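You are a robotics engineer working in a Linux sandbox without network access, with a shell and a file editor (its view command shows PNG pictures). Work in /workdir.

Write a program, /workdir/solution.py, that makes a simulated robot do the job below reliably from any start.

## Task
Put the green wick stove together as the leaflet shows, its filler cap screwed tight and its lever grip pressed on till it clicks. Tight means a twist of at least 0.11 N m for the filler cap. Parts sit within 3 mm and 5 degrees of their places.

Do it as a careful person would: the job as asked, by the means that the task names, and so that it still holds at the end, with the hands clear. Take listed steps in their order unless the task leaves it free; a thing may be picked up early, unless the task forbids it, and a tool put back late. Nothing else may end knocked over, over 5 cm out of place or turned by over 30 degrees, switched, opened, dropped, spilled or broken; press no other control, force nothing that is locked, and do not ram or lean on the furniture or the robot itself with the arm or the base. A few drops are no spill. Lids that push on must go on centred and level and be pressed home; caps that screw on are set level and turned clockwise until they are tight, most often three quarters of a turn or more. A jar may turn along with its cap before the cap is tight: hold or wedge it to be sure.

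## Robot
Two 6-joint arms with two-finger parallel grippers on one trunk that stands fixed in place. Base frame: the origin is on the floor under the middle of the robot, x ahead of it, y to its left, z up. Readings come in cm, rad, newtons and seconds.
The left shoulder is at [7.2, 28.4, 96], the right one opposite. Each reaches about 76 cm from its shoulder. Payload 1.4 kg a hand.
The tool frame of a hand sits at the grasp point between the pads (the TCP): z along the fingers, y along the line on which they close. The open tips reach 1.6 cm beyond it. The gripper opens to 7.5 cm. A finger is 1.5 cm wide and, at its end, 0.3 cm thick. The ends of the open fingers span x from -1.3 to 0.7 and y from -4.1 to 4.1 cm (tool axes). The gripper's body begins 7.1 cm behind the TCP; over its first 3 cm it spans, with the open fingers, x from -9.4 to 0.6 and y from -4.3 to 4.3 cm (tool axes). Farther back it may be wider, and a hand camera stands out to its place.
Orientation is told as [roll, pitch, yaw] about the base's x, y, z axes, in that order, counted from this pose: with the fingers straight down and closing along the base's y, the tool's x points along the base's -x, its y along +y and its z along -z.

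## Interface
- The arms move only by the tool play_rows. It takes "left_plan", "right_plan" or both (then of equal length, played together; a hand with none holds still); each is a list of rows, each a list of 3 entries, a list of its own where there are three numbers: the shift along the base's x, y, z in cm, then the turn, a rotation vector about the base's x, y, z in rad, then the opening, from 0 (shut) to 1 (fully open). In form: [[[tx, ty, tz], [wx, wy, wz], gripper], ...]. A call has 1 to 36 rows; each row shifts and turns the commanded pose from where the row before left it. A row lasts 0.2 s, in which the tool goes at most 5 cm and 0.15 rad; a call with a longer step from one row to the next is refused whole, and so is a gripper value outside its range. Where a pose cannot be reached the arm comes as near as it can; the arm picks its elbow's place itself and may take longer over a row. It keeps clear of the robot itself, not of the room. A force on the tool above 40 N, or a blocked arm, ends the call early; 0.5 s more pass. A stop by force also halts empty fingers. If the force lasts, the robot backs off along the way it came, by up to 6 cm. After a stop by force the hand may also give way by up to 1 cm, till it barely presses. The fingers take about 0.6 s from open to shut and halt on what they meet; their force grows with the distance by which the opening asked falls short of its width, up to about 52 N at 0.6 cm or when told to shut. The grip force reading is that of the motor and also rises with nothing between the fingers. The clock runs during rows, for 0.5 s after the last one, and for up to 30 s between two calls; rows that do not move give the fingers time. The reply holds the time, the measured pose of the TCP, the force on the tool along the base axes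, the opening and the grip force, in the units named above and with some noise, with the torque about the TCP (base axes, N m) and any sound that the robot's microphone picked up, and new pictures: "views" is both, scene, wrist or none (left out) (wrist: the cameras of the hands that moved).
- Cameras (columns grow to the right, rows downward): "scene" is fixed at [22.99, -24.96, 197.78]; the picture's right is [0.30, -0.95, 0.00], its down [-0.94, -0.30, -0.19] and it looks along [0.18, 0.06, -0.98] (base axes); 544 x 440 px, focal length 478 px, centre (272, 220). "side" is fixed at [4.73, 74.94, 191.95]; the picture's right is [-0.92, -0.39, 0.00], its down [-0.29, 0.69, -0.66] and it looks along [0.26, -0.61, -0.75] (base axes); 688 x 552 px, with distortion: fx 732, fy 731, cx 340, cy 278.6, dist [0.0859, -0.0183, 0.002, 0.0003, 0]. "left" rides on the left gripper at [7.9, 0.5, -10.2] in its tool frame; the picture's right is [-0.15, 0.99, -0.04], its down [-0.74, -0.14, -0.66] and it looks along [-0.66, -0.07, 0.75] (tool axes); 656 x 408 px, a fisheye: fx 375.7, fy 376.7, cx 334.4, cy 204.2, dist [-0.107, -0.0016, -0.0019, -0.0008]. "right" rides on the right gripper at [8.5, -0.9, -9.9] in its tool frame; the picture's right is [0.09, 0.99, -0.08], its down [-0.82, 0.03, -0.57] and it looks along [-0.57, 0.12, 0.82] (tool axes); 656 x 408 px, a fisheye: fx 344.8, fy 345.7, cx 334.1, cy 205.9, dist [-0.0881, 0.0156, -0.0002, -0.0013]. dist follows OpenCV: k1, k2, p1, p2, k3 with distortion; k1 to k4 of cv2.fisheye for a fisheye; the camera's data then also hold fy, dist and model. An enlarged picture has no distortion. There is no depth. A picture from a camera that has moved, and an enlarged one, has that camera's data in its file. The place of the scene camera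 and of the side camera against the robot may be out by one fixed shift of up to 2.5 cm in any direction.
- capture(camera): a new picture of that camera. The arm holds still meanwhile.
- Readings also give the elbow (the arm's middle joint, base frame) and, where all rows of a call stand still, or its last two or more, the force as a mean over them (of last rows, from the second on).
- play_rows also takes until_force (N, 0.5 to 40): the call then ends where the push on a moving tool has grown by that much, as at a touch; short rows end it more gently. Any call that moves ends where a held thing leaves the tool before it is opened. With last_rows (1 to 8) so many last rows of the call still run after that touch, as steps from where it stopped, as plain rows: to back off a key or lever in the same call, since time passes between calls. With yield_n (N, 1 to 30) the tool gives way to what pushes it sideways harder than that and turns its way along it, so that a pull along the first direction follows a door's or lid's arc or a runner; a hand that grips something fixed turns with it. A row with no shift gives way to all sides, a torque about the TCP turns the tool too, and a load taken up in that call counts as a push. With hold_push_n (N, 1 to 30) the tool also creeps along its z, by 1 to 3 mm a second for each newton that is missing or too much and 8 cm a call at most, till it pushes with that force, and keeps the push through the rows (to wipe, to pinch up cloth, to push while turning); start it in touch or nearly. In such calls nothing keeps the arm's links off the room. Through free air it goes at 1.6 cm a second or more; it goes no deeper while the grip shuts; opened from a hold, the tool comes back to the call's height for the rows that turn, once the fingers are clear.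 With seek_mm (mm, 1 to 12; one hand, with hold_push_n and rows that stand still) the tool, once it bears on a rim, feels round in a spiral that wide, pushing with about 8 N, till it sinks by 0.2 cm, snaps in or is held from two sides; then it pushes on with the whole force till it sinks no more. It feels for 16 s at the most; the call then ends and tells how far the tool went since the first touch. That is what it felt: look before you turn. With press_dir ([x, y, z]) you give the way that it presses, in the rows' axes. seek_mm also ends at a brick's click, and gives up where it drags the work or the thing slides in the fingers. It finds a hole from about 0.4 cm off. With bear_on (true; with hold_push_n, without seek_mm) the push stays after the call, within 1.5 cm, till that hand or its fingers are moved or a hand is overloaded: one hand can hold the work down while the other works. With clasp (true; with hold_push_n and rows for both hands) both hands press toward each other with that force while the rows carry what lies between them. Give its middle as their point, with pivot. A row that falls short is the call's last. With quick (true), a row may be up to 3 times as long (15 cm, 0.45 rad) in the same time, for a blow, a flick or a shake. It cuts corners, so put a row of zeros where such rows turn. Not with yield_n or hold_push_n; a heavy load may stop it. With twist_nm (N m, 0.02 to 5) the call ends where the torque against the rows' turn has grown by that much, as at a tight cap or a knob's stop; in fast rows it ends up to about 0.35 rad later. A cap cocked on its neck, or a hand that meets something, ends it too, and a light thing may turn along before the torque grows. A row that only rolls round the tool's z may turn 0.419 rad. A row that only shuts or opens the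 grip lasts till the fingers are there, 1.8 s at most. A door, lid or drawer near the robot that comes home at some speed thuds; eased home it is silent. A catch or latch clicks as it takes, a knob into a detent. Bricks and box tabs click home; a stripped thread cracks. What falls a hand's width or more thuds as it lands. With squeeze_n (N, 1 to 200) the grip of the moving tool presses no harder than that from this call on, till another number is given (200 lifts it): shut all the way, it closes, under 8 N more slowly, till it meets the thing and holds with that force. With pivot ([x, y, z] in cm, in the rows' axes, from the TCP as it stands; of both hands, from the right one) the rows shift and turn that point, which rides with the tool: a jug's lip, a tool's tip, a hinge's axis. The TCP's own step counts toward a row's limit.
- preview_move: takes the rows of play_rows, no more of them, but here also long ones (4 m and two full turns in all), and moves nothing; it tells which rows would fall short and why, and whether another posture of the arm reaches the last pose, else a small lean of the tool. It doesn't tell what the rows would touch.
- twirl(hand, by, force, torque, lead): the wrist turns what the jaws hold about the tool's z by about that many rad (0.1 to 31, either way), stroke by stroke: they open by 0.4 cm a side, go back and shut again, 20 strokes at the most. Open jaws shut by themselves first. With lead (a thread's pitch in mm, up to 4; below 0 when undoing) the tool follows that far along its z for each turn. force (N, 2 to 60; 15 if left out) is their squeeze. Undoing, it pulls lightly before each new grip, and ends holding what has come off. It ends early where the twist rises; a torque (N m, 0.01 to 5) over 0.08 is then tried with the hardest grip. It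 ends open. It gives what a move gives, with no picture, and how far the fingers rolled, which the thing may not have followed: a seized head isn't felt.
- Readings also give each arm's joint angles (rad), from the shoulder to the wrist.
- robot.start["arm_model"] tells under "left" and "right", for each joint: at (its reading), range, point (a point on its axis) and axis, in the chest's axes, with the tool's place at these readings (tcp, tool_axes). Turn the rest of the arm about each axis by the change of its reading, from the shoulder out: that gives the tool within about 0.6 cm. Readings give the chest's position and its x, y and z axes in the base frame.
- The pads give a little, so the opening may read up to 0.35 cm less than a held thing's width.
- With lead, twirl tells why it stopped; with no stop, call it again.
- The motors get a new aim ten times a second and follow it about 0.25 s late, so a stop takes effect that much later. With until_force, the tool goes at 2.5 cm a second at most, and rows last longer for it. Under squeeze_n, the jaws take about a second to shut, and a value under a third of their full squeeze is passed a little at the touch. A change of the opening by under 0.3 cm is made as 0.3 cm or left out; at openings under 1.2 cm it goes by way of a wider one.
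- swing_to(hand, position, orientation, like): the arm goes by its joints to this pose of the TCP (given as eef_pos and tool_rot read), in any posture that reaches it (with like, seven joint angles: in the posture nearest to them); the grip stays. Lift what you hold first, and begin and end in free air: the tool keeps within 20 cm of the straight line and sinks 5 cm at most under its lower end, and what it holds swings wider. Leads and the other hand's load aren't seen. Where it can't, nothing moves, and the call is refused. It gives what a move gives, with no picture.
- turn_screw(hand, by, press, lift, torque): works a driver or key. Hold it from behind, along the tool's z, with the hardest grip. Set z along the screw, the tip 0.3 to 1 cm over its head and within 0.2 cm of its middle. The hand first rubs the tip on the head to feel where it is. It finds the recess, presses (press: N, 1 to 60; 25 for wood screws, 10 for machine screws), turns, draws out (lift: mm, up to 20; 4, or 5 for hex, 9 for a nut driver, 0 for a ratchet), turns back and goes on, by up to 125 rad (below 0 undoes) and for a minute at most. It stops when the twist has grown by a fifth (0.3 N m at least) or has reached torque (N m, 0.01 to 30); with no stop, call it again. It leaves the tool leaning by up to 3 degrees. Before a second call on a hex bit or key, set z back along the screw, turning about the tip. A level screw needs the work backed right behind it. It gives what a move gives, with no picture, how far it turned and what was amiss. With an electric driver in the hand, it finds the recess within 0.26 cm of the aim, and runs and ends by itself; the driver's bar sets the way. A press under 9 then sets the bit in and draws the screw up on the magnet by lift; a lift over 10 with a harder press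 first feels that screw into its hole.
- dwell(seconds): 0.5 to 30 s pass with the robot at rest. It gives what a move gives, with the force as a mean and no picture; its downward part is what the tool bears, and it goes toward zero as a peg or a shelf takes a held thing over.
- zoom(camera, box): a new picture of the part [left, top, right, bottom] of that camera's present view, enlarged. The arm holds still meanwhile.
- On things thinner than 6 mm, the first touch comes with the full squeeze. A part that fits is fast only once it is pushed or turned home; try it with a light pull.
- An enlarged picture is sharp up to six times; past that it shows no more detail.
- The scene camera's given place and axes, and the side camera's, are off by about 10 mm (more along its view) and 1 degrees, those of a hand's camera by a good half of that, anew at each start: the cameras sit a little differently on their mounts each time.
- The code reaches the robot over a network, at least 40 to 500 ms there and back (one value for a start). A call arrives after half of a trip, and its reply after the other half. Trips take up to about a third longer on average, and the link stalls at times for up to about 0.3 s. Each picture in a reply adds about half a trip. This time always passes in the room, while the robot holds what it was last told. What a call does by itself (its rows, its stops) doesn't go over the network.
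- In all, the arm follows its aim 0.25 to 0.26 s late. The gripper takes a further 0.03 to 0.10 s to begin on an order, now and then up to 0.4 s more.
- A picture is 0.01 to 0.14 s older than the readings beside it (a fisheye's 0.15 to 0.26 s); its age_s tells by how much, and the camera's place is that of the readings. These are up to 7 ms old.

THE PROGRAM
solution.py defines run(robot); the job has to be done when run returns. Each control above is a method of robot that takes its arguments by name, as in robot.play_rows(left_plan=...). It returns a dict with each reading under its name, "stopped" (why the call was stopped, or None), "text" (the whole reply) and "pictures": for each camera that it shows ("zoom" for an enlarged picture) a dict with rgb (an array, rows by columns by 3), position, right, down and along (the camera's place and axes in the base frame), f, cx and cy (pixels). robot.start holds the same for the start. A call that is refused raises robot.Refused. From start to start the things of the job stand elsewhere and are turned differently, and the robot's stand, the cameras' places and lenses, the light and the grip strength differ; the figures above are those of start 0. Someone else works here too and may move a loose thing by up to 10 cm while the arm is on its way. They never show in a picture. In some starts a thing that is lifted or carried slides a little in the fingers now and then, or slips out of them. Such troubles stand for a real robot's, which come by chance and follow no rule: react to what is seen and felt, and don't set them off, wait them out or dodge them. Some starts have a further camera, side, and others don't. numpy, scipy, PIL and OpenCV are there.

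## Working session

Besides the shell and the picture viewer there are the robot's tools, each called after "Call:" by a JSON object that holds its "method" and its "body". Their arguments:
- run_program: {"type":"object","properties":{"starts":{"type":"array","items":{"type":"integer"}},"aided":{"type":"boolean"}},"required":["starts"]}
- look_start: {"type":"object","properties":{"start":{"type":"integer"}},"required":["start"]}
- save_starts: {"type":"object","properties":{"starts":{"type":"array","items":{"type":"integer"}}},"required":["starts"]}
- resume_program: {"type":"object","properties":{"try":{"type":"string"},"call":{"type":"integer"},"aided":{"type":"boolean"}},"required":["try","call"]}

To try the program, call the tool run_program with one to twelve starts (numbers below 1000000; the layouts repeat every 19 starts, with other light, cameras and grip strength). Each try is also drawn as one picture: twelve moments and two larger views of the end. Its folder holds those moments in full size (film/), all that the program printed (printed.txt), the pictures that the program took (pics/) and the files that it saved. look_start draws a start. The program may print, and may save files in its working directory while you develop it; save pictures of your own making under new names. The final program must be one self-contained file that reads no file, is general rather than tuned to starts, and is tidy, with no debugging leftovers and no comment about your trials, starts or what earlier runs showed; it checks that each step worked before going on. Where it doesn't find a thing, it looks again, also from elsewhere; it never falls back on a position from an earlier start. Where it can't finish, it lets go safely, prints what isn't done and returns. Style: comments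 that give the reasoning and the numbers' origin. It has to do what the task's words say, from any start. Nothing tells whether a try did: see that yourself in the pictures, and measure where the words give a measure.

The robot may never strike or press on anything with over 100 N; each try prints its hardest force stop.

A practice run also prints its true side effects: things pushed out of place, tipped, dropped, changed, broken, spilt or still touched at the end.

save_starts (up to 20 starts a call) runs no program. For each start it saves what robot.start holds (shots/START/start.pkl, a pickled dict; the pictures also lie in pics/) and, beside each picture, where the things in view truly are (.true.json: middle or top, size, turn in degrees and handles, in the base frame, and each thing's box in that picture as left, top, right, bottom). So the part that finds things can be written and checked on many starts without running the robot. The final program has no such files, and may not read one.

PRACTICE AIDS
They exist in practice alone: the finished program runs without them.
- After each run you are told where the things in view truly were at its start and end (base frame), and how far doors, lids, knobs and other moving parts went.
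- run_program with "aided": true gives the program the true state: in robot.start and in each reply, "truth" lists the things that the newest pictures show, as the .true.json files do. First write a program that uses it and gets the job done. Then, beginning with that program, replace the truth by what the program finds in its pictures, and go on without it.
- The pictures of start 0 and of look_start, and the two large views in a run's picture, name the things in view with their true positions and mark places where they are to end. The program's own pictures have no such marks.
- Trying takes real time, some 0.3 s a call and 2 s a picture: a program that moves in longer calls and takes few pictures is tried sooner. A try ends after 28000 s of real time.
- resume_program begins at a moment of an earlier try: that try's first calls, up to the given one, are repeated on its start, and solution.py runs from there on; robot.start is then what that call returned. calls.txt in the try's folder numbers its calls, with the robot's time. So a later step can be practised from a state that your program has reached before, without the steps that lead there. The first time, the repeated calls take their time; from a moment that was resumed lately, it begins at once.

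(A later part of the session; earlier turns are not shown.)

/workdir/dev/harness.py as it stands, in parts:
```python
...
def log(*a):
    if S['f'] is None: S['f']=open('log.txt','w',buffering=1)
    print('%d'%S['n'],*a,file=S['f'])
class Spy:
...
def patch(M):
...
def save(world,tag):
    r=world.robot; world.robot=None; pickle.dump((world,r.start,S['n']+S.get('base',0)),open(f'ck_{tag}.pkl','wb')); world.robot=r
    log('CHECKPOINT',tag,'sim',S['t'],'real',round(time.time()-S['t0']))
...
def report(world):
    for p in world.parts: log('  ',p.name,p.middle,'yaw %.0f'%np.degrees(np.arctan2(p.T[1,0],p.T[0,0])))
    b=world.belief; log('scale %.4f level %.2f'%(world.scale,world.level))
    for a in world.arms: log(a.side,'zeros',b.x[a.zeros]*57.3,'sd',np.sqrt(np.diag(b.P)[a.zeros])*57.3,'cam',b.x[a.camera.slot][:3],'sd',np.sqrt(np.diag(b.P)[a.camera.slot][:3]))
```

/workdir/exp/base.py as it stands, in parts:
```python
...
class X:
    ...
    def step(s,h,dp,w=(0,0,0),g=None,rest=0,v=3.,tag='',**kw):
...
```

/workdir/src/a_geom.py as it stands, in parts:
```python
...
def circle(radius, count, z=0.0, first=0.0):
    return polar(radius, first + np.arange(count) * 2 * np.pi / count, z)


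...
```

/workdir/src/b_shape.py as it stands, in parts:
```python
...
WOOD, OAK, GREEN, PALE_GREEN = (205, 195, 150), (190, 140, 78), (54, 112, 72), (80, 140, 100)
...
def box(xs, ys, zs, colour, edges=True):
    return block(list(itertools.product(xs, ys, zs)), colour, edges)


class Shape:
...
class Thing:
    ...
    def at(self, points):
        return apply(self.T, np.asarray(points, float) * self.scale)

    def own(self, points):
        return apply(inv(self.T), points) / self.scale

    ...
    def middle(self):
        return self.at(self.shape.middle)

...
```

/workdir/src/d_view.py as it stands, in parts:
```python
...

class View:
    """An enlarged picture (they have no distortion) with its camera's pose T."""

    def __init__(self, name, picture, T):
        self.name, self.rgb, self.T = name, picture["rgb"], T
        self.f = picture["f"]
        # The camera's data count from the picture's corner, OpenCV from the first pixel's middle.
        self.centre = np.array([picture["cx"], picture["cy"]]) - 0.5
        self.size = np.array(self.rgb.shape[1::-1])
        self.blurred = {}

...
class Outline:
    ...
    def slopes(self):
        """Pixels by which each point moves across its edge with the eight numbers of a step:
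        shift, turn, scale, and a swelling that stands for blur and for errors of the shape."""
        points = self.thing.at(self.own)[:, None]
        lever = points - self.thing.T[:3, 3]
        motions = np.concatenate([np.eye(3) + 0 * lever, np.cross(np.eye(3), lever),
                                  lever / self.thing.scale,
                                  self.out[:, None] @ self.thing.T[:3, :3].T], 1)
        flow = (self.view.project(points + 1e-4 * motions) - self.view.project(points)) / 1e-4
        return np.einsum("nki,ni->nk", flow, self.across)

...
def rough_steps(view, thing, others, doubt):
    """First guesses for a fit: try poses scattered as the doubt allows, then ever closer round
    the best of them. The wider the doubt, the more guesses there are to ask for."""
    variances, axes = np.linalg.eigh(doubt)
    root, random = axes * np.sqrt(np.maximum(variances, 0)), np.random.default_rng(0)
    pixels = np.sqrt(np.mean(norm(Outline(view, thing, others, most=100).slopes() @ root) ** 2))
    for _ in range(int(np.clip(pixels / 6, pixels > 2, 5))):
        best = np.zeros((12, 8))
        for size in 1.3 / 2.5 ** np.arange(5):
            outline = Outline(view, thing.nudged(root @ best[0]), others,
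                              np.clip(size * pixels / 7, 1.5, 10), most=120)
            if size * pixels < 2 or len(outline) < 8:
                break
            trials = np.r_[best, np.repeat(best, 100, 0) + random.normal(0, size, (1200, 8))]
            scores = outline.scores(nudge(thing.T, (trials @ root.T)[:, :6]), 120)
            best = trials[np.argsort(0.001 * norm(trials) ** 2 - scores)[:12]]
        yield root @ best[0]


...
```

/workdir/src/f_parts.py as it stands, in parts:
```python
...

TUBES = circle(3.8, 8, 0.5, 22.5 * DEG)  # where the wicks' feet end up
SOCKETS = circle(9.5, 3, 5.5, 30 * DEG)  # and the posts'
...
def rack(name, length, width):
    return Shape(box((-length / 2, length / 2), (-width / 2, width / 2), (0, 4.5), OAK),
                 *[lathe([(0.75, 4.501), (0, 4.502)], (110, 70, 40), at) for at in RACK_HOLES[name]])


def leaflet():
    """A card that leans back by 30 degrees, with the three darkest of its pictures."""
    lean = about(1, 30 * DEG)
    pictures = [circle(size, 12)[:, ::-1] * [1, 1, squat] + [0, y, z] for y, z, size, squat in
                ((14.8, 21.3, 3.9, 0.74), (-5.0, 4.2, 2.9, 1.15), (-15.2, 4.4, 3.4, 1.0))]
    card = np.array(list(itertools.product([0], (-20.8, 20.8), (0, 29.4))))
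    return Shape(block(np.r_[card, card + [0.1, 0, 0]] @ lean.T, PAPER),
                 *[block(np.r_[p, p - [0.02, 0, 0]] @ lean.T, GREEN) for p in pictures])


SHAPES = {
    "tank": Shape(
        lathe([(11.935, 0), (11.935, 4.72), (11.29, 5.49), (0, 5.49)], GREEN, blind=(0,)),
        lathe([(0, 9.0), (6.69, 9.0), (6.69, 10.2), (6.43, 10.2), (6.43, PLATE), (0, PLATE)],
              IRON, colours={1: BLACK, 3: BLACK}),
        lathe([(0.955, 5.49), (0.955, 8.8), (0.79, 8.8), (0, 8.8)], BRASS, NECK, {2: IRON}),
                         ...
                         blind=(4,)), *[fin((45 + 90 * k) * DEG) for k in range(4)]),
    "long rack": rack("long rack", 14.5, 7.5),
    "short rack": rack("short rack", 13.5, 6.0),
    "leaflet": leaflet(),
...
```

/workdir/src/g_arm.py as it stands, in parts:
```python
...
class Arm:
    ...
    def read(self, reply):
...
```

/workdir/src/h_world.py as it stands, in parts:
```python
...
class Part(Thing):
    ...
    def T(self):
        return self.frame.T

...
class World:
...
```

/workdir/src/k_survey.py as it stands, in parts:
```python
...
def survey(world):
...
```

```bash
cd /workdir && cat src/h_world.py src/i_hunt.py src/j_route.py src/k_survey.py
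```

```text
from g_arm import *

# ---------------------------------------------------------------------------
# The room as the cameras have shown it
# ---------------------------------------------------------------------------

# The robot's own shelf and mast, measured in the scene camera's pictures.
TRUNK = Thing("trunk", Shape(box((-6.5, 17), (-44, 44), (79, 89), BLACK, edges=False),
                             box((-6.5, 1), (-3.5, 3.5), (89, 170), BLACK, edges=False)), np.eye(4))
NO_SLACK = np.zeros((6, 6))


class Part(Thing):
    """A thing whose pose is a frame of the belief."""

    def __init__(self, world, name, parent, T, doubt):
        self.world, self.name, self.shape = world, name, SHAPES[name]
        self.frame = Frame(world.belief, parent, inv(parent.T) @ T, doubt)
        self.seat = None  # its place on the tank, once it has been put there

    @property
    def T(self):
        return self.frame.T

    @property
    def scale(self):
        return 1.0 if self.name == "leaflet" else self.world.scale


class World:
    def __init__(self, robot):
        self.robot, self.belief, self.parts, self.heard = robot, Belief(), [], ""
        # Only where the search begins: a table of the usual height, parts of about their size.
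        self.table = Frame(self.belief, None, pose([0, 0, 74]), spread([0, 0, 1.2], 0))
        self.size = self.belief.take(spread([0.04, 0, 0], 0)).start
        self.arms = [Arm(self, "left"), Arm(self, "right")]
        self.fixed = [name for name in ("scene", "side") if name in robot.start["pictures"]]
        self.cameras = {arm.side: arm.camera for arm in self.arms}
        for name in self.fixed:
            given = camera_pose(robot.start["pictures"][name])
            self.cameras[name] = Frame(self.belief, None, given, spread(1.8, 0.018))

    @property
    def scale(self):
        return 0.96 + self.belief.x[self.size]

    @property
    def level(self):
        return self.table.T[2, 3]

    def call(self, control, **arguments):
        reply = getattr(self.robot, control)(**arguments)
        self.heard = reply["text"]
        for arm in self.arms:
            arm.read(reply)
        return reply

    def other(self, arm):
        return self.arms[arm is self.arms[0]]

    def named(self, *names):
        return [part for part in self.parts if part.name in names]

    def add(self, name, parent, T, doubt):
        self.parts.append(Part(self, name, parent, T, doubt))
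        return self.parts[-1]

    def things(self, *without):
        return [TRUNK] + [part.placed(part.T) for part in self.parts if part not in without]

    def scenery(self, *without):
        """All that can hide something from a camera."""
        things = self.things(*without)
        for arm in self.arms:
            things.append(Balls(*arm.balls(arm.q, hand_balls(0)[:4])))
            things.append(Thing("hand", hand_shape(round(arm.gap, 1)), arm.T))
        return things

    def zoom(self, name, window):
        picture = self.robot.zoom(camera=name, box=[float(edge) for edge in window])
        return View(name, picture["pictures"]["zoom"], self.cameras[name].T)

    def close_up(self, name, points, margin=0.02):
        """An enlarged view of these points with `margin` rad to spare; None if out of sight."""
        lens = self.robot.start["pictures"][name]
        size = np.array(lens["rgb"].shape[1::-1])
        local = apply(inv(self.cameras[name].T), points)
        off_axis = np.minimum(np.arctan2(norm(local[:, :2]), local[:, 2]), 1.3)
        if lens.get("model") == "fisheye":
            off_axis *= 1 + lens["dist"][0] * off_axis ** 2
        else:
            off_axis = np.tan(off_axis)
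        pixels = lens["f"] * off_axis[:, None] * unit(local[:, :2]) + [lens["cx"], lens["cy"]]
        low, high = np.maximum(pixels.min(0), 0), np.minimum(pixels.max(0), size)
        if np.any(high < low + 2):
            return None
        # No finer than the sixfold that is sharp, nor than the shapes are true (14 cm a picture).
        half = max(np.max(high - low) / 2 + margin * lens["f"], size.min() / 12,
                   7 * lens["f"] / np.median(norm(local)))
        middle = (low + high) / 2
        return self.zoom(name, [*np.maximum(middle - half, 0), *np.minimum(middle + half, size)])

    def sensitivity(self, camera, part):
        """How the step of a part as a camera sees it depends on the belief."""
        J = part.frame.twists() - camera.twists()
        H = np.concatenate([J[:3] + np.cross(J[3:].T, part.T[:3, 3]).T, J[3:], 0 * J[:2]])
        H[6, self.size] = part.name != "leaflet"
        return H

    def doubt(self, view, part, slack=NO_SLACK):
        """The covariance of that step, if the part may have moved by `slack` on its parent."""
        H = self.sensitivity(self.cameras[view.name], part)
        own = H[:, part.frame.slot]
        swelling = 0.012 + 0.4 / view.detail(part.middle)
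        return (H @ self.belief.P @ H.T + own @ slack @ own.T
                + np.diag(np.square([0.012] * 3 + [0.0007] * 3 + [0.001, swelling])))

    def absorb(self, view, part, fit):
        """The iterated Kalman update from one fit."""
        belief, camera = self.belief, self.cameras[view.name]
        x, T, scale = belief.x.copy(), part.T, part.scale
        for _ in range(3):
            back = view.T @ inv(camera.T)
            axes = np.eye(8)
            axes[:3, :3] = axes[3:6, 3:6] = back[:3, :3]
            H, doubt = axes @ self.sensitivity(camera, part), axes @ self.doubt(view, part) @ axes.T
            base = np.r_[between(T, back @ part.T), part.scale - scale, 0] - H @ (belief.x - x)
            gain = belief.P @ H.T @ np.linalg.inv(fit.information @ doubt + np.eye(8))
            belief.x = x + gain @ (fit.pull - fit.information @ base)
        belief.P -= gain @ (fit.information @ H @ belief.P)
        belief.P = (belief.P + belief.P.T) / 2
        view.T = camera.T

    def match(self, view, part, slack):
        """The best fit of a part near where it is believed; None if it can't be seen there."""
        view.T = self.cameras[view.name].T
        thing, others, doubt = part.placed(part.T), self.scenery(part), self.doubt(view, part, slack)
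        outline = Outline(view, thing, others, most=150)
        if len(outline) < 15 or outline.share < 0.12:
            return None
        fit = Fit(view, thing, others, doubt, np.zeros(8), (6, 4, 3, 2, 2))
        for step in rough_steps(view, thing, others, doubt) if fit.support < 0.85 else ():
            found = Fit(view, thing, others, doubt, step, (9, 6, 4, 3, 2, 2))
            if found.support > fit.support + 0.04 and found.count > fit.count / 2:
                fit = found
            if fit.support > 0.8:
                break
        return fit

    def sight(self, view, part, slack=NO_SLACK, need=0.55):
        """Learn from a view of a part, which may have moved by `slack`. True if the picture
        bears it out, False if it doesn't, None if the part is hidden from this camera."""
        fit = view and self.match(view, part, slack)
        if fit is None:
            return None
        if fit.support < need:
            return False
        if fit.surprise(self.doubt(view, part, slack)) + 4 < fit.surprise(self.doubt(view, part)):
            part.frame.loosen(slack)
        self.absorb(view, part, fit)
        return True
from h_world import *

# ---------------------------------------------------------------------------
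# Finding things whose place isn't known
# ---------------------------------------------------------------------------

WORK_AREA = np.array([(14.0, -84.0), (80.0, 78.0)])  # what the two arms can reach of a table
VIVID = {"cap": BRASS, "grip": RED}
ON_TABLE = spread([0.7, 0.7, 0.01], [0.001, 0.001, 0.1])


def lying(name):
    """The pose of a round part on its side, over the point that it lies on."""
    shape = SHAPES[name]
    taper = 7 * DEG if name == "grip" else 0
    T = pose(axes=about(1, np.pi / 2 - taper)) @ pose(-shape.middle)
    return shifted(T, -UP * apply(T, shape.extent)[:, 2].min())


def headings(name, rest):
    """Yaws so close together that no edge moves by more than 1.2 cm from one to the next."""
    standing = abs(rest[2, 2]) > 0.9
    if standing and name not in SYMMETRY:
        return [0.0]
    if name == "leaflet":  # it faces its reader
        return np.arange(-0.35, 0.36, 0.05)
    period = 2 * np.pi / (SYMMETRY[name] if standing else 1 if name in ("grip", "cap") else 2)
    count = int(period * max(SHAPES[name].radius, 2.5) / 1.2) + 1
    return np.arange(count) * period / count


def with_rods(name):
    """A rack is told best by its rods. Their tint here lets wicks and posts both pass."""
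    rods = [lathe([(0.48, 4.5), (0.48, 11.5), (0, 11.5)], 1.25 * np.array(OAK), at, blind=(0,))
            for at in RACK_HOLES[name]]
    return Shape(*SHAPES[name].bodies, *rods)


def lattice(low, high, gap):
    return np.stack(np.meshgrid(*map(np.arange, low, high, [gap, gap])), -1).reshape(-1, 2)


def hue(tones):
    return tones - np.mean(tones, -1, keepdims=True)


class Hunt:
    """The search of one view for a part that rests on the table somewhere in an area."""

    def __init__(self, world, view, part, area):
        self.world, self.view, self.part, self.area = world, view, part, area
        view.T, self.others = world.cameras[view.name].T, world.scenery(part)
        places = self.open_places(area, 3.0, 0.0)
        self.wood = np.median(self.tones(places), 0) if len(places) else tone(WOOD)

    def tones(self, places):
        return tone(self.view.colours(self.view.project(places)[None], 1.4)[0])

    def open_places(self, area, gap, height):
        """Places so high over the table that are in the picture and not behind a known thing."""
        places = np.insert(lattice(*area, gap), 2, self.world.level + height, 1)
        places, eye = places[self.view.inside(self.view.project(places))], self.view.T[:3, 3]
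        return places[cast(self.others, eye, places - eye)[0] > 1]

    def candidates(self, rest, yaws, area, keep):
        """The poses whose edges suit the picture best; `rest` is how the part lies."""
        view, part, found = self.view, self.part, []
        tiles = np.ceil((area[1] - area[0]) / 24).astype(int)
        size = (area[1] - area[0]) / tiles
        middle = part.placed(rest).middle
        for tile in np.ndindex(*tiles):
            places = self.open_places(area[0] + size * (np.array(tile) + [[0], [1]]), 0.55, middle[2])
            if part.name in VIVID and len(places):
                own = hue(tone(VIVID[part.name]) - tone(WOOD))
                places = places[hue(self.tones(places) - self.wood) @ own > 0.35 * own @ own]
            for yaw in yaws if len(places) else ():
                T = upright(places.mean(0) - UP * middle[2], yaw) @ pose(-middle * [1, 1, 0]) @ rest
                outline = Outline(view, part.placed(T), [], 0.35 * view.detail(T[:3, 3]), most=100)
                if len(outline) < 12:
                    continue
                poses = shifted(T, places - places.mean(0))
                poses = poses[np.argsort(-outline.scores(poses, 17))[:200]]
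                scores = outline.scores(poses, 100)
                for _ in range(3):
                    best = poses[scores.argmax()]
                    found.append((scores.max(), best))
                    scores = scores * (norm(poses[:, :3, 3] - best[:3, 3]) > 1.5)
        chosen = []
        for _, T in sorted(found, key=lambda item: -item[0]):
            rivals = sum(norm(T[:3, 3] - other[:3, 3]) < 2.5 for other in chosen)
            if len(chosen) < keep and rivals < min(len(yaws), 4):
                chosen.append(T)
        return chosen

    def merit(self, fit):
        """How sure a find is: the support of its edges, less what speaks against it."""
        view, thing = self.view, fit.thing
        corners, border = view.project(thing.at(thing.shape.extent)), 2 * view.detail(thing.middle)
        low, high = corners.min(0) - border, corners.max(0) + border
        pixels = lattice(low, high, np.max(high - low) / 50)
        pixels = pixels[view.inside(pixels)]
        (depth, tint), (behind, _) = (cast(things, view.T[:3, 3], view.rays(pixels))
                                      for things in ([thing], self.others))
        own, bare = depth < behind, np.isinf(np.minimum(depth, behind))
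        if own.sum() < 5 or bare.sum() < 5:
            return 0.0
        tones = tone(view.colours(pixels[None], 1.0)[0])
        ground = np.percentile(tones[bare], 65, 0)
        expected = np.median(tone(tint[own]), 0) - tone(WOOD)
        off = np.median(tones[own], 0) - ground - expected
        # The allowances are twice the scatter of true finds; strong colours scatter more.
        against = [norm(hue(off)) - 0.15 - 0.5 * norm(hue(expected)), (abs(off.mean()) - 0.45) / 2,
                   norm(hue(ground - self.wood)) - 0.1, np.mean(self.wood - ground) - 0.4,
                   0.45 - fit.outline.share]
        return fit.support - np.sum(np.maximum(against, 0))

    def finds(self, rests, within=None):
        """Merits and poses, the best first."""
        world, part, finds = self.world, self.part, [(0.0, self.part.T)]
        for rest in (pose(T[:3, 3] * part.scale, T[:3, :3]) for T in rests):
            area = self.area if within is None else within
            if part.name == "tank":  # nearly round: first its place, then its turn
                for T in self.candidates(rest, [0], area, 1):
                    area = T[:2, 3] + [[-3.5], [3.5]]
            for T in self.candidates(rest, headings(part.name, rest), area, 12):
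                part.frame.put(world.table, T, ON_TABLE)
                fit = world.match(self.view, part, NO_SLACK)
                if fit and fit.count:
                    finds.append((self.merit(fit), nudge(T, fit.step[:6] * [1, 1, 0, 0, 0, 1])))
        return sorted(finds, key=lambda find: -find[0])
from i_hunt import *

# ---------------------------------------------------------------------------
# Moving an arm through free air
# ---------------------------------------------------------------------------

LEEWAY = 0.08  # rad kept from joint limits: the command lies up to that far from the reading
BERTH = 2.5  # cm kept from all things on the way, about thrice the arm's lag across its path


def load_balls(arm):
    """The hand and what it holds."""
    balls = hand_balls(round(arm.gap, 1))
    if arm.held:
        skin = apply(inv(arm.T), arm.held.at(arm.held.shape.skin(2.0)))
        balls = np.r_[balls, np.insert(skin, 3, 0.0, 1)]
    return balls


def obstacles(world, arm):
    other = world.other(arm)
    return world.things(arm.held) + [Balls(*other.balls(other.q, hand_balls(round(other.gap, 1))))]


def room(world, arm, q, enough, things=None, balls=None):
    """The free space round the arm at readings q."""
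    centres, radii = arm.balls(q, load_balls(arm) if balls is None else balls)
    return np.minimum(clearance(things or obstacles(world, arm), centres, radii, enough),
                      np.min(centres[..., 2] - radii, -1) - world.level)


def route(world, arm, goal, berth):
    """Readings to go through: the shortest way along a random road map, checked lazily."""
    things, balls = obstacles(world, arm), load_balls(arm)
    random = np.random.default_rng(0)
    along = np.clip(random.uniform(-0.3, 1.3, (900, 1)), 0, 1)
    detour = random.normal([0, 0, 7, 0, 0, 0], [7, 7, 6, 0.1, 0.1, 0.25], (900, 6))
    tools = nudge(arm.as_read(arm.q + along * (goal - arm.q)), detour * random.uniform(0.2, 1.8, (900, 1)))
    nodes = arm.linkage.inverse(inv(arm.linkage.foot) @ tools)
    nodes = np.r_[[arm.q, goal], nodes[arm.linkage.leeway(nodes) > LEEWAY][:250]]
    free = room(world, arm, nodes, berth, things, balls)
    nodes = nodes[(free > berth - 0.01) | (np.arange(len(nodes)) < 2)]
    marks = apply(arm.as_read(nodes), [(0, 0, 4), (10, 0, -12), (-9, 0, -8)]).reshape(-1, 9)
    lengths = cdist(marks, marks) / np.sqrt(3) + 2  # each corner costs 2 cm

    @functools.lru_cache(None)
    def clear(a, b):
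        q = np.linspace(nodes[a], nodes[b], int(lengths[a, b] / 1.2) + 3)
        # Near its ends the way may be as tight as they are.
        near_ends = free[:2] - 0.2 + 0.12 * cdist(apply(arm.as_read(q), (0, 0, 4)), marks[:2, :3])
        return np.all(room(world, arm, q, berth, things, balls) >= np.minimum(near_ends.min(1), berth))

    for _ in range(600):
        before = dijkstra(lengths, indices=1, return_predecessors=True)[1]
        if before[0] < 0:
            break
        way = [0]
        while way[-1] != 1:
            way.append(before[way[-1]])
        blocked = next((leg for leg in zip(way, way[1:]) if not clear(*leg)), None)
        if blocked is None:
            return nodes[way[1:]]
        lengths[blocked] = lengths[blocked[::-1]] = np.inf
    if berth > 1.5:
        return route(world, arm, goal, berth / 2)
    raise Trouble(f"the {arm.side} arm has no free way")


def travel(world, arm, T, berth=BERTH):
    goal = arm.joints(T)
    for _ in range(3):
        if arm.follow(route(world, arm, goal, berth), 3.0 if arm.held else 4.0):
            return
    raise Trouble(f"the {arm.side} arm was stopped on its way")


def aimed(arm, place, target):
    """Tool poses at these places whose camera looks at the target, between the fingers."""
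    mount, yaw, tilt = arm.camera.local, bearing(target - place), 0.0
    for _ in range(6):
        camera = pose(place, hand_axes(yaw, tilt + 0 * yaw)) @ mount
        tilt = tilt + 1.2 * (np.arcsin(unit(target - camera[..., :3, 3])[..., 2])
                             - np.arcsin(camera[..., 2, 2]))
    return pose(place, hand_axes(yaw, tilt))


def park(world, arm):
    """Out to the side and a little back, where the arm hides nothing of the table."""
    angle = arm.outward * 1.85
    T = arm.linkage.foot @ pose(polar(26, angle, 7), hand_axes(angle, 0.35))
    if norm(between(arm.T, T)[:3]) > 5:
        travel(world, arm, T)


def watch(world, arm, target):
    """Out of the other arm's way, with the hand's camera on the target from the side."""
    foot = arm.linkage.foot[:3, 3]
    angle = arm.outward * max(0.5, arm.outward * bearing(target - foot) + 1.15)
    places = np.array([foot * [1, 1, 0] + polar(radius, angle, world.level + height)
                       for height in (30, 27, 33) for radius in (27, 23, 31)])
    poses = aimed(arm, places, target)
    good = (arm.leeway(poses) > LEEWAY) & (room(world, arm, arm.joints(poses), 5) > 4)
    if not good.any():
        park(world, arm)
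    elif norm(between(arm.T, poses[good][0]) * [1, 1, 1, 20, 20, 20]) > 5:
        travel(world, arm, poses[good][0])


def viewpoints(world, arm, target, count, berth):
    """Tool poses as different from each other as can be that have the target well in view."""
    random = np.random.default_rng(1)
    foot = arm.linkage.foot[:3, 3]
    places = foot * [1, 1, 0] + polar(random.uniform(22, 58, 1500),
                                      bearing(target - foot) + random.uniform(-0.8, 0.8, 1500),
                                      world.level + random.uniform(17, 36, 1500))
    poses = nudge(aimed(arm, places, target), random.normal(0, [0, 0, 0, 0.2, 0.2, 0.3], (1500, 6)))
    seen = apply(inv(poses @ arm.camera.local), target)
    poses = poses[(np.abs(seen[:, 0]) < 0.55 * seen[:, 2]) & (np.abs(seen[:, 1] / seen[:, 2] + 0.2) < 0.25)
                  & (seen[:, 2] > 24) & (arm.leeway(poses) > 0.2)]
    poses = poses[room(world, arm, arm.joints(poses), berth + 1) > berth]
    q, chosen = arm.joints(poses) * [2, 2, 1, 1, 1, 0.7], []
    for _ in range(min(count, len(poses))):
        chosen.append(cdist(q, np.r_[[q.mean(0)], q[chosen]]).min(1).argmax())
    return sorted(poses[chosen], key=lambda T: -arm.outward * bearing(T[:3, 3] - foot))
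from j_route import *

# ---------------------------------------------------------------------------
# The first look round, and getting to know the robot's own errors
# ---------------------------------------------------------------------------

ANYWHERE = spread([2.5, 2.5, 0.01], [0.001, 0.001, 0.15])
IN_RACK = spread([0.08, 0.08, 0.05], [0.02, 0.02, 0])  # the holes are wider than the rods
SURE = 0.62  # the merit that true finds pass in a close-up


def panorama(world, name):
    """All that a fixed camera sees, three times as sharp: nine enlarged pictures joined."""
    third = np.array(world.robot.start["pictures"][name]["rgb"].shape[1::-1]) / 3
    tiles = [world.zoom(name, [*third * tile, *third * tile + third]) for tile in np.ndindex(3, 3)]
    f = np.median([tile.f for tile in tiles])
    low = f * np.min([-(tile.centre + 0.5) / tile.f for tile in tiles], 0)
    high = f * np.max([(tile.size - tile.centre - 0.5) / tile.f for tile in tiles], 0)
    width, height = np.round(high - low).astype(int)
    rgb = np.zeros((height, width, 3), np.uint8)
    for tile in tiles:
        placing = np.c_[np.eye(2) * f / tile.f, -low - 0.5 - tile.centre * f / tile.f]
        cv2.warpAffine(np.ascontiguousarray(tile.rgb), placing, (width, height), rgb,
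                       borderMode=cv2.BORDER_TRANSPARENT)
    return View(name, dict(rgb=rgb, f=f, cx=-low[0], cy=-low[1]), tiles[0].T)


def around(place, reach):
    return place[:2] + np.array([[-reach], [reach]])


def spot(world, view, part, rests, area):
    """Search a view for a part and check the best finds in a close-up; whether it was found."""
    checked = []
    for merit, T in Hunt(world, view, part, area).finds(rests):
        thing = part.placed(T)
        if merit < max([0.45] + [best - 0.25 for best, _ in checked]) or len(checked) > 2:
            break
        if all(norm(thing.middle - part.placed(old).middle) > 2 for _, old in checked):
            close = world.close_up(view.name, thing.at(part.shape.extent), 0.03) or view
            checked.append(Hunt(world, close, part, area).finds(rests, around(thing.middle, 1.6))[0])
    merit, T = max(checked, key=lambda find: find[0], default=(0, None))
    if merit < SURE:
        return False
    part.frame.put(world.table, T, ANYWHERE)
    if part.name != "leaflet":
        world.sight(world.close_up(view.name, part.at(part.shape.extent)), part)
    return True


def sweep(world, area):
    """Views of an area from the hands' cameras, for what the fixed ones don't show."""
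    for arm in world.arms:
        foot = arm.linkage.foot[:3, 3]
        for y in np.arange(area[0, 1] + 10, area[1, 1], 25):
            target = np.array([area[:, 0].mean(), y, world.level])
            for T in viewpoints(world, arm, target, 2, 6) if abs(y - foot[1]) < 45 else ():
                travel(world, arm, T, 5)
                view = world.close_up(arm.side, target + circle(20, 8))
                if view:
                    yield view
        park(world, arm)


def calibrate(world, arm, tank):
    """The hands are read some degrees off. Views of the tank from many postures tell by what."""
    for turn, T in enumerate(viewpoints(world, arm, tank.middle, 9, 7)):
        travel(world, arm, T, 6)
        view = world.close_up(arm.side, tank.at(tank.shape.extent), 0.12 if turn < 2 else 0.03)
        # The filter's first steps are too long for its linear model: trust them less.
        world.belief.fade(arm.play, 0, arm.PLAY * max(1, 4 - turn) ** 2)
        world.sight(view, tank, need=0.7)
        world.belief.fade(arm.play, 0, arm.PLAY)
    park(world, arm)


def fill_racks(world):
    """Which rod stands in which hole: the three that suit the long, dark shape best are posts."""
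    rods, leads = [], []
    for rack in world.named(*RACK_HOLES):
        rack.shape = SHAPES[rack.name]
        holes = rack.at(RACK_HOLES[rack.name])
        views = [world.close_up(name, np.r_[holes, holes + 15 * UP]) for name in world.fixed]
        for hole in holes:
            rods.append((rack, pose(hole)))
            leads.append(0.0)
            for view, name in itertools.product(filter(None, views), ("post", "wick")):
                thing = Thing(name, SHAPES[name], pose(hole), world.scale)
                outline = Outline(view, thing, world.scenery())
                if len(outline) > 8:
                    leads[-1] += np.mean(outline.search(5)[1]) * (1 if name == "post" else -1)
    for rank, index in enumerate(np.argsort(leads)[::-1]):
        rack, T = rods[index]
        world.add("post" if rank < len(SOCKETS) else "wick", rack.frame, T, IN_RACK)


def survey(world):
    for arm in world.arms:
        park(world, arm)
    names = ["tank", "ring", "stand", "shield", "wide sleeve", "leaflet", "narrow sleeve",
             "long rack", "short rack", "spreader", "grip", "cap"]  # the plainest to see first
    missing = [Part(world, name, world.table, np.eye(4), ANYWHERE) for name in names]

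    def search(views):
        for view in views if missing else ():
            for part in list(missing):
                part.shape = with_rods(part.name) if part.name in RACK_HOLES else part.shape
                area = WORK_AREA + [35 * (part.name == "leaflet"), 0]
                if spot(world, view, part, [lying("grip") if part.name == "grip" else np.eye(4)], area):
                    world.parts.append(part)
                    missing.remove(part)
            if not missing:
                break

    search(panorama(world, name) for name in world.fixed)
    tank = world.named("tank")[0]
    for name in world.fixed:
        world.sight(world.close_up(name, tank.at(tank.shape.extent), 0.06), tank, need=0.7)
    fill_racks(world)
    for arm in world.arms:
        calibrate(world, arm, tank)
    search(sweep(world, WORK_AREA))
    return missing
```

```bash
cd /workdir && cat src/l_plan.py src/m_handle.py dev/harness.py dev/x1.py dev/fake.py dev/t_hunt.py dev/t_reach.py
```

```text
from k_survey import *

# ---------------------------------------------------------------------------
# Choosing the arm and the grasp
# ---------------------------------------------------------------------------

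PINCH = np.array([0, 0, 0.8])  # on the tool: half way from its centre point to the fingertips
# For a hand heading along the part's x: where it pinches, the width there, and the free space
# that each finger gets. The hand may come from any heading, so sleeves are taken by their wall
# and rings by their band at the side, where the fingers lie along it.
PINCHES = {
    "grip": [((0, 0, 1.7), 2.1, 0.8)],
    "cap": [((0, 0, 1.25), 3.1, 0.9)],
    "wick": [((0, 0, 10.1), 0.9, 0.65)],
    "narrow sleeve": [((0, 0, 6.0), 5.68, 0.9)],
    "spreader": [((0, 0, 2.3), 1.4, 0.8)],
    "wide sleeve": [((0, y, 7.8), 0.15, 0.7) for y in (-4.78, 4.78)],
    "shield": [((0, y, 9.0), 0.15, 0.55) for y in (-6.0, 6.0)],
    "post": [((0, 0, 12.9), 1.18, 0.65)],
    "ring": [((0, y, 1.9), 4.64, 0.9) for y in (-8.65, 8.65)],
    "stand": [((0, y, 1.15), 1.1, 0.7) for y in (-7.5, 7.5)],
}
# How far a part rises from its seat till it is free of it, and a little more.
SEAT_DEPTH = {"grip": 1.4, "cap": 1.5, "wick": 9.7, "narrow sleeve": 2.1, "spreader": 0.8,
              "wide sleeve": 10.1, "shield": 10.1, "post": 3.0, "ring": 1.4, "stand": 1.1}
YAWS, TILTS = np.arange(48) * 7.5 * DEG, np.arange(-2, 13) * 7.5 * DEG
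GOOD = 0.55  # a quality above which no detour is worth looking for


def grasps(part):
    """Tool poses in the part's frame, by pinch, tilt and heading."""
    points = np.array([point for point, _, _ in PINCHES[part.name]]) * part.scale
    ahead = pose(points[:, None, None], hand_axes(0.0, TILTS[:, None])) @ pose(-PINCH)
    return upright((0, 0, 0), YAWS) @ ahead


def open_gap(part):
    _, width, spare = PINCHES[part.name][0]
    return round(min(width * part.scale + 2 * spare, FULL_GAP), 1)


def quality(world, arm, part, T, rise):
    """How well each grasp of a part at T serves, with a straight way `rise` cm up from it:
    about 1 with ample joint leeway and room round the hand, 0 if it can't be done."""
    tools, balls = T @ grasps(part), hand_balls(open_gap(part))
    leeway = np.minimum(arm.leeway(tools), arm.leeway(shifted(tools, rise * UP)))
    heights = tools[..., 2, :3] @ balls[:, :3].T + tools[..., 2, 3:] - balls[:, 3] - world.level
    body = heights[..., balls[:, 2] < -3].min(-1)
    use = (leeway > LEEWAY) & (body > 0.8) & (heights.min(-1) > -0.1) & (np.abs(tools[..., 2, 1]) < 0.14)
    centres = apply(tools[use], balls[:, :3])
    free = clearance(world.things(part), centres + np.multiply.outer([0, 1.5, 3.5], UP)[:, None, None],
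                     balls[:, 3], 1.0).min(0)
    free *= clearance([part.placed(T)], centres, balls[:, 3], 0.3) > 0.1
    scores = np.clip([leeway[use] / 0.3, free / 0.5, body[use] / 2], 0, 2)
    tilt = np.arccos(-tools[use][:, 2, 2])
    result = np.zeros(use.shape)
    result[use] = (free > 0.05) * np.minimum(scores.min(0), 1) * (0.8 + 0.05 * scores.sum(0) - 0.1 * tilt)
    return result


def alike(part, qualities):
    """The best among the grasps that the part's symmetry makes the same."""
    return qualities.reshape(*qualities.shape[:-1], SYMMETRY.get(part.name, len(YAWS)), -1).max(-2)


def seats(world, name):
    """Where parts of that name belong, in the tank's frame."""
    ring = SOCKETS[0, 2] + 14.5 - 1.4
    heights = {"spreader": PLATE + 8.0 - 0.8, "ring": ring, "stand": ring + 1.8}
    places = {"grip": [PIN - 1.4 * UP], "cap": [NECK - 1.5 * UP], "wick": TUBES, "post": SOCKETS}
    return pose(np.array(places.get(name, [heights.get(name, PLATE) * UP])) * world.scale)
from l_plan import *

# ---------------------------------------------------------------------------
# Taking a part and setting it down
# ---------------------------------------------------------------------------

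NUDGED = spread([0.5, 0.5, 0.01], [0.001, 0.001, 0.05])


def respun(name, T, like):
    """The pose T of a part, turned within its symmetry so as to be nearest to another pose."""
    spin = yaw_of(inv(T) @ like)
    if name in SYMMETRY:
        spin -= wrap(spin, 2 * np.pi / SYMMETRY[name])
    return T @ upright((0, 0, 0), spin)


def look(world, points, slacks, first=None):
    """Look at some points with every camera and learn of the parts there, each of which may have
    moved by its slack. Gives for each part the cameras that bore it out and those that didn't."""
    verdicts = {part: ([], []) for part in slacks}
    for name in sorted(world.cameras, key=lambda name: name != first):
        view = world.close_up(name, points)
        for part, slack in slacks.items():
            verdict = world.sight(view, part, slack / 9 ** len(verdicts[part][0]))
            if verdict is not None:
                verdicts[part][not verdict].append(name)
    return verdicts


def in_hand(arm, cm, rad):
    return spread(cm, rad, PINCH - arm.held.frame.local[:3, 3])


def pick(world, arm, part, grasp, rise):
    planned = part.T
    arm.opening = open_gap(part)
    travel(world, arm, shifted(planned @ grasp, 4.5 * UP))
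    rack = next((rack for rack in world.parts if rack.frame is part.frame.parent), None)
    slacks = {rack: NUDGED, part: IN_RACK} if rack else {part: NUDGED}
    look(world, np.concatenate([p.at(p.shape.extent) for p in slacks]), slacks, arm.side)
    tool = respun(part.name, part.T, planned) @ grasp
    arm.settle(shifted(tool, 2.8 * UP), 0.2, PINCH)
    arm.slide(shifted(tool, 0.4 * UP), 1.0)
    arm.settle(tool, 0.08, PINCH, tries=6)
    before = inv(arm.T) @ part.T
    arm.set_gap(0)
    arm.held = part
    part.frame.put(arm, arm.T @ before, NO_SLACK)
    part.frame.loosen(in_hand(arm, [0.08, 0.15, 0.08], [0.03, 0.02, 0.03]))
    arm.slide(shifted(arm.T, rise * UP))


def lower(world, arm, seat, grasp, depth, drop):
    part, tank = arm.held, world.named("tank")[0]

    def tool(height):
        goal = respun(part.name, tank.T @ seat, tank.T @ seat @ grasp @ part.frame.local)
        return shifted(goal, height * UP) @ inv(part.frame.local)

    def check():
        points = np.r_[part.at(part.shape.extent), tank.at(circle(8, 8, 9))]
        slid = in_hand(arm, [0.4, 0.05, 0.4], [0.04, 0.12, 0.04])
        return look(world, points, {tank: NUDGED, part: slid}, arm.side)

    travel(world, arm, tool(depth + 2.5))
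    check()
    arm.settle(tool(depth + 0.8), 0.1, part.frame.local[:3, 3])
    check()
    arm.settle(tool(depth + 0.3), 0.05, part.frame.local[:3, 3])
    for height in np.linspace(max(depth - 0.6, drop), drop, int((depth - drop) / 2) + 2):
        arm.slide(tool(height), 0.7)
        yield height, between(tool(height) @ part.frame.local, part.T), arm.force
    arm.settle(tool(drop), 0.06, part.frame.local[:3, 3], tries=3)
    T = part.T
    arm.set_gap(open_gap(part))
    arm.held, part.seat = None, seat
    part.frame.put(tank.frame, respun(part.name, tank.T @ seat, T), spread([0.15, 0.15, 0.3], 0.02))
    arm.slide(shifted(arm.T, 4.5 * UP))
    look(world, np.r_[part.at(part.shape.extent), tank.at(circle(8, 8, 9))], {tank: NUDGED, part: NO_SLACK}, arm.side)
"""Dev wrapper: logs calls and sightings of the program in src/ without touching it."""
import sys,time,pickle,os,json,glob,importlib,traceback,re
sys.path[:0]=['/workdir/src','/workdir/tools','/workdir/dev']
import numpy as np, cv2
np.set_printoptions(precision=2,suppress=True,linewidth=220)
S=dict(n=0,f=None,k=0,truth={},t=0,t0=time.time())
def log(*a):
    if S['f'] is None: S['f']=open('log.txt','w',buffering=1)
    print('%d'%S['n'],*a,file=S['f'])
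class Spy:
    def __init__(s,robot): s.r=robot; s.start=robot.start; s.Refused=robot.Refused
    def __getattr__(s,k):
        if k.startswith('__') or k=='r': raise AttributeError(k)
        def f(**kw):
            try: r=getattr(s.r,k)(**kw)
            except s.Refused as e: S['n']+=1; log('REFUSED',k,e); raise
            S['n']+=1; S['t']=r.get('time_s',S['t'])
            if r.get('truth'): S['truth']=r['truth']
            extra=[l for l in r['text'].split('\n') if l.strip() and not re.match(r'(time_s|left_|right_|chest |left joints|right joints)',l)] if 'time_s' in r else []
            if extra or r.get('stopped'): log('TEXT',k,r.get('stopped'),' | '.join(extra)[:400])
            return r
        return f
def draw(v,ols):
    im=v.rgb[:,:,::-1].copy()
    for o in ols:
        if not len(o): continue
        px=v.project(o.thing.at(o.own)); ok=o.search(2.)[1]>.33
        for p,k in zip(px,ok): cv2.circle(im,tuple(np.round(p*8).astype(int)),7,(255,255,0) if k else (255,0,255),-1,cv2.LINE_AA,3)
    return im[::-1,::-1] if v.name in('left','right') else im
def patch(M):
    W=M.World; sight,match,settle=W.sight,W.match,M.Arm.settle
    def match2(s,*a,**k): S['fit']=match(s,*a,**k); return S['fit']
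    def sight2(s,view,part,*a,**k):
        S['fit']=None; L0=part.frame.local; g0=part.frame.guess; C=view and s.cameras[view.name].T
        r=sight(s,view,part,*a,**k); f=S['fit']; S['k']+=1
        if f and f.count:
            log(' see#%d'%S['k'],view.name,part.name,r,'sup %.2f n%d sh%.2f'%(f.support,f.count,f.outline.share),'step',f.step[:3],f.step[3:6]/M.DEG,'sw %.3f'%f.step[7],'LOOSE' if part.frame.guess is not g0 else '')
            T=view.T; view.T=C; cv2.imwrite('s%04d.jpg'%S['k'],draw(view,[f.outline]),[1,80]); view.T=T
        else: log(' see',view and view.name,part.name,r)
        return r
    def settle2(s,*a,**k):
        n=S['n']; r=settle(s,*a,**k); log(' settle',s.side,'%.3f'%r,'calls',S['n']-n,'F',s.force); return r
    W.match,W.sight,M.Arm.settle=match2,sight2,settle2
def save(world,tag):
    r=world.robot; world.robot=None; pickle.dump((world,r.start,S['n']+S.get('base',0)),open(f'ck_{tag}.pkl','wb')); world.robot=r
    log('CHECKPOINT',tag,'sim',S['t'],'real',round(time.time()-S['t0']))
def restore(robot,path):
    world,start,S['base']=pickle.load(open(path,'rb')); robot.start=start; world.robot=robot; return world
def report(world):
    for p in world.parts: log('  ',p.name,p.middle,'yaw %.0f'%np.degrees(np.arctan2(p.T[1,0],p.T[0,0])))
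    b=world.belief; log('scale %.4f level %.2f'%(world.scale,world.level))
    for a in world.arms: log(a.side,'zeros',b.x[a.zeros]*57.3,'sd',np.sqrt(np.diag(b.P)[a.zeros])*57.3,'cam',b.x[a.camera.slot][:3],'sd',np.sqrt(np.diag(b.P)[a.camera.slot][:3]))
from harness import *
import m_handle as M
from m_handle import *
def simple(w,name):
    tank=w.named('tank')[0]; best=(0,)
    rise=5.5 if name in('wick','post') else 4
    free=[S for S in seats(w,name) if all(p.seat is None or norm(p.seat[:3,3]-S[:3,3])>.5 for p in w.named(name))]
    todo=[p for p in w.named(name) if p.seat is None]
    for a in w.arms:
        B=[quality(w,a,todo[0],shifted(tank.T@S,UP*(name=='wick')*.9),SEAT_DEPTH[name]+2.5) for S in free]
        for p in todo:
            A=quality(w,a,p,p.T,rise)
            for S,b in zip(free,B):
                V=np.minimum(alike(p,A),alike(p,b)); i=np.unravel_index(V.argmax(),V.shape); n=V.shape[-1]
                if V[i]>best[0]: G=grasps(p)[i[:2]][i[2]::n]; best=(V[i],a,p,S,G[A[i[:2]][i[2]::n].argmax()],G[b[i[:2]][i[2]::n].argmax()],i)
    v,a,p,S_,g0,g1,i=best; log('=====',name,a.side,'q %.2f'%v,'tilt',round(TILTS[i[1]]/DEG),p.T[:3,3])
    watch(w,w.other(a),tank.at([0,0,13])); pick(w,a,p,g0,rise); log('gap',a.gap)
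    for h,d,F in lower(w,a,S_,g1,SEAT_DEPTH[name]*w.scale,.9 if name=='wick' else .1): log('  h %.1f'%h,d[:3],d[3:]/DEG,F)
    d=between(respun(name,S_,p.frame.local),p.frame.local); log('RESULT',d[:3],d[3:]/DEG)
import sys,glob,pickle,json,time; sys.path[:0]=['/workdir/src','/workdir/tools']
from i_hunt import *
from mont import mont
np.set_printoptions(precision=2,suppress=True,linewidth=200)
def draw(v,ols,scale=1):
    im=cv2.resize(v.rgb[:,:,::-1].copy(),None,fx=scale,fy=scale,interpolation=cv2.INTER_CUBIC)
    for o in ols:
        if not len(o): continue
        px=v.project(o.thing.at(o.own)); ok=o.search(2.)[1]>.33
        for p,k in zip(px,ok): cv2.circle(im,tuple(np.round(((p+.5)*scale-.5)*8).astype(int)),8,(255,255,0) if k else (255,0,255),-1,cv2.LINE_AA,3)
    return im
def stitch(V):
    f=np.median([v.f for v in V]); lo=np.min([-(v.centre+.5)/v.f for v in V],0); hi=np.max([(v.size-v.centre-.5)/v.f for v in V],0)
    size=np.round((hi-lo)*f).astype(int); rgb=np.zeros((size[1],size[0],3),np.uint8); c=-lo*f
    for v in V:
        k=f/v.f; cv2.warpAffine(v.rgb,np.c_[np.eye(2)*k,c-.5-k*v.centre],tuple(size),rgb,borderMode=cv2.BORDER_TRANSPARENT)
    return View(V[0].name,dict(rgb=rgb,f=f,cx=c[0],cy=c[1]),V[0].T)
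class Fake:
    def __init__(s,run):
        L=pickle.load(open(run+'/log.pkl','rb')); s.start=dict(L[0]); s.last=L[-1]; s.truth=L[0]['truth']
        s.start['pictures']={c:dict(p,rgb=cv2.imread(f'{run}/pics/000_{c}.png')[:,:,::-1]) for c,p in L[0]['pics'].items()}
        s.V=[View(d['tag'].split()[-1],dict(d['pics']['zoom'],rgb=cv2.imread(f)[:,:,::-1].copy()),camera_pose(d['pics']['zoom'])) for d,f in zip([d for d in L if 'zoom' in d['pics']],sorted(glob.glob(run+'/pics/*_zoom.png')))]
from fake import *
import collections
R=collections.defaultdict(list); O=collections.defaultdict(list); ims=[]
for s in sys.argv[2:]:
    r=Fake(f'runs/008_start{s}'); w=World(r); [a.read(r.last) for a in w.arms]; v=stitch(r.V[:9] if sys.argv[1]=='scene' else r.V[9:]); ols=[]
    for name in ['tank','ring','stand','shield','leaflet','wide sleeve','narrow sleeve','long rack','short rack','spreader','cap','grip']:
        t0=time.time(); p=w.add(name,w.table,np.eye(4),ON_TABLE)
        if name in RACK_HOLES: p.shape=with_rods(name)
        F=Hunt(w,v,p,WORK_AREA+([35,0] if name=='leaflet' else 0)).finds([lying(name) if name=='grip' else np.eye(4)]); m,T=F[0]
        alt=[x[0] for x in F if norm(x[1][:3,3]-T[:3,3])>1.5]
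        p.frame.put(w.table,T,ON_TABLE); w.sight(v,p); R[name].append('%.2f/%.2f(%d)'%(m,(alt+[0])[0],time.time()-t0))
    ims.append(draw(v,[Outline(v,p,w.scenery(p)) for p in w.parts])); print(s,round(w.scale,3),r.truth[0]['size'][1]/24)
for k in R: print(k[:9].ljust(9),*R[k])
mont(ims,'tmp/a.png',3,.4)
from fake import *
from l_plan import *
for s in range(19):
    class R: start=pickle.load(open(f'shots/{s}/start.pkl','rb'))
    tr=json.load(open(f'shots/{s}/pics/000_scene.true.json'))['things']; w=World(R); t=tr[0]; yaw=(t['yaw']+180)*DEG
    w.table.guess=pose([0,0,t['foot_top_z'][0]]); tank=w.add('tank',w.table,upright(np.r_[t['centre'][:2],w.level]-polar(1.55,yaw),yaw),ON_TABLE)
    N={'stove wick':'wick','stove post':'post','narrow burner sleeve':'narrow sleeve','wide burner sleeve':'wide sleeve','heat shield':'shield','flame spreader':'spreader'}
    for x in tr[1:]: w.add(N[x['name']],w.table,pose(np.r_[x['centre'][:2],x['foot_top_z'][0]]),ON_TABLE)
    out=[]; P=w.parts[1:]; w.parts=[tank]
    for name in('wick','post','narrow sleeve','spreader','wide sleeve','shield'):
        ps=[p for p in P if p.name==name]
        A=np.array([[alike(p,quality(w,a,p,p.T,5.5 if name in('wick','post') else 4)) for a in w.arms] for p in ps]); B=np.array([[alike(ps[0],quality(w,a,ps[0],tank.T@S,SEAT_DEPTH[name]+2)) for a in w.arms] for S in seats(w,name)])
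        V=np.minimum(A[:,None],B[None]).reshape(len(A),len(B),-1).max(-1); out.append('%s %.1f/%.1f'%(name[:4],V.min(),V.max(1).min()))
    for name in('cap','grip','ring','stand'):
        p=Part(w,name,w.table,np.eye(4),ON_TABLE); B=[quality(w,a,p,tank.T@seats(w,name)[0],4).max((0,2)) for a in w.arms]
        out.append(name+' '+'|'.join('%d..%d'%(TILTS[b>.3].min()/DEG,TILTS[b>.3].max()/DEG) if (b>.3).any() else '-' for b in B))
    print(s,tank.T[:2,3].round(),*out)
```

View /workdir/start0/pics/000_side.png

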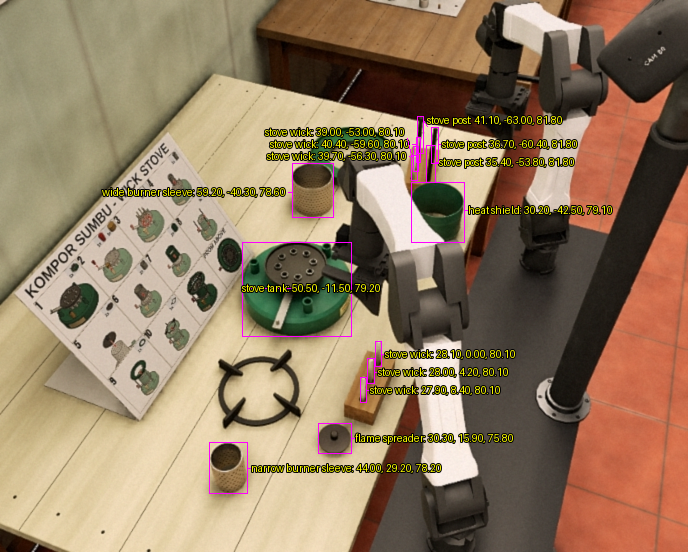

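```bash
cd /workdir && python - <<'E'
import re
def sub(f,a,b,n=1):
    s=open(f).read(); assert a in s,(f,a); open(f,'w').write(s.replace(a,b) if n==0 else s.replace(a,b,n))
f='src/d_view.py'
sub(f,'''

class View:''','''
# A step of a fit has nine numbers: shift, turn, scale, and a swelling of the thing's lower and of
# its upper end, which stands for blur, shading and errors of the shape.
STEP = 9


class View:''')
sub(f,'''        """Pixels by which each point moves across its edge with the eight numbers of a step:
        shift, turn, scale, and a swelling that stands for blur and for errors of the shape."""
        points = self.thing.at(self.own)[:, None]
        lever = points - self.thing.T[:3, 3]
        motions = np.concatenate([np.eye(3) + 0 * lever, np.cross(np.eye(3), lever),
                                  lever / self.thing.scale,
                                  self.out[:, None] @ self.thing.T[:3, :3].T], 1)
''','''        """Pixels by which each point moves across its edge with each number of a step."""
        thing = self.thing
        points, out = thing.at(self.own)[:, None], self.out[:, None] @ thing.T[:3, :3].T
        lever, high = points - thing.T[:3, 3], self.own[:, 2:, None] / (2 * thing.shape.middle[2])
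        motions = np.concatenate([np.eye(3) + 0 * lever, np.cross(np.eye(3), lever),
                                  lever / thing.scale, out * (1 - high), out * high], 1)
''')
sub(f,'(12, 8)','(12, STEP)'); sub(f,'(1200, 8)','(1200, STEP)'); sub(f,'np.eye(8)','np.eye(STEP)',0)
f='src/h_world.py'
sub(f,'np.eye(8)','np.eye(STEP)',0); sub(f,'np.zeros(8)','np.zeros(STEP)'); sub(f,'0 * J[:2]])','0 * J[:3]])')
sub(f,'[0.001, swelling])))','[0.001] + [swelling] * 2)))'); sub(f,'0.012 + 0.4 / view','0.02 + 0.4 / view'); sub(f,'part.scale - scale, 0]','part.scale - scale, 0, 0]')
f='src/f_parts.py'
sub(f,'circle(3.8, 8, 0.5,','circle(3.8, 8, 1.2,')
s=open(f).read(); s=re.sub(r'def rack\(name.*?\n\n\ndef leaflet','def leaflet',s,flags=re.S)
s=s.replace('rack("long rack", 14.5, 7.5)','Shape(box((-7.25, 7.25), (-3.75, 3.75), (0, 4.5), OAK))').replace('rack("short rack", 13.5, 6.0)','Shape(box((-6.75, 6.75), (-3.0, 3.0), (0, 4.5), OAK))'); open(f,'w').write(s)
sub('dev/harness.py',"world.robot=robot; return world","world.robot=robot\n    import f_parts\n    for p in world.parts: p.shape=f_parts.SHAPES[p.name]\n    return world")
E
cat > tools/ed.py <<'E'
def sub(f,a,b,n=1):
    s=open(f).read(); assert a in s,(f,a); open(f,'w').write(s.replace(a,b) if n==0 else s.replace(a,b,n))
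def cut(f,a,b,new):
    """replace from the start of a up to (not including) b; b None = end of file"""
    s=open(f).read(); i=s.index(a); j=len(s) if b is None else s.index(b,i+1); open(f,'w').write(s[:i]+new+s[j:])
E
cat > solution.py <<'E'
import sys; sys.path.insert(0,'/workdir/dev')
from harness import *
import k_survey as M
def run(robot):
    patch(M); w=M.World(Spy(robot))
    try: log('MISSING',[p.name for p in M.survey(w)],w.fixed)
    except Exception: log(traceback.format_exc())
    report(w); save(w,'survey')
E
```

```text
(no output)
```

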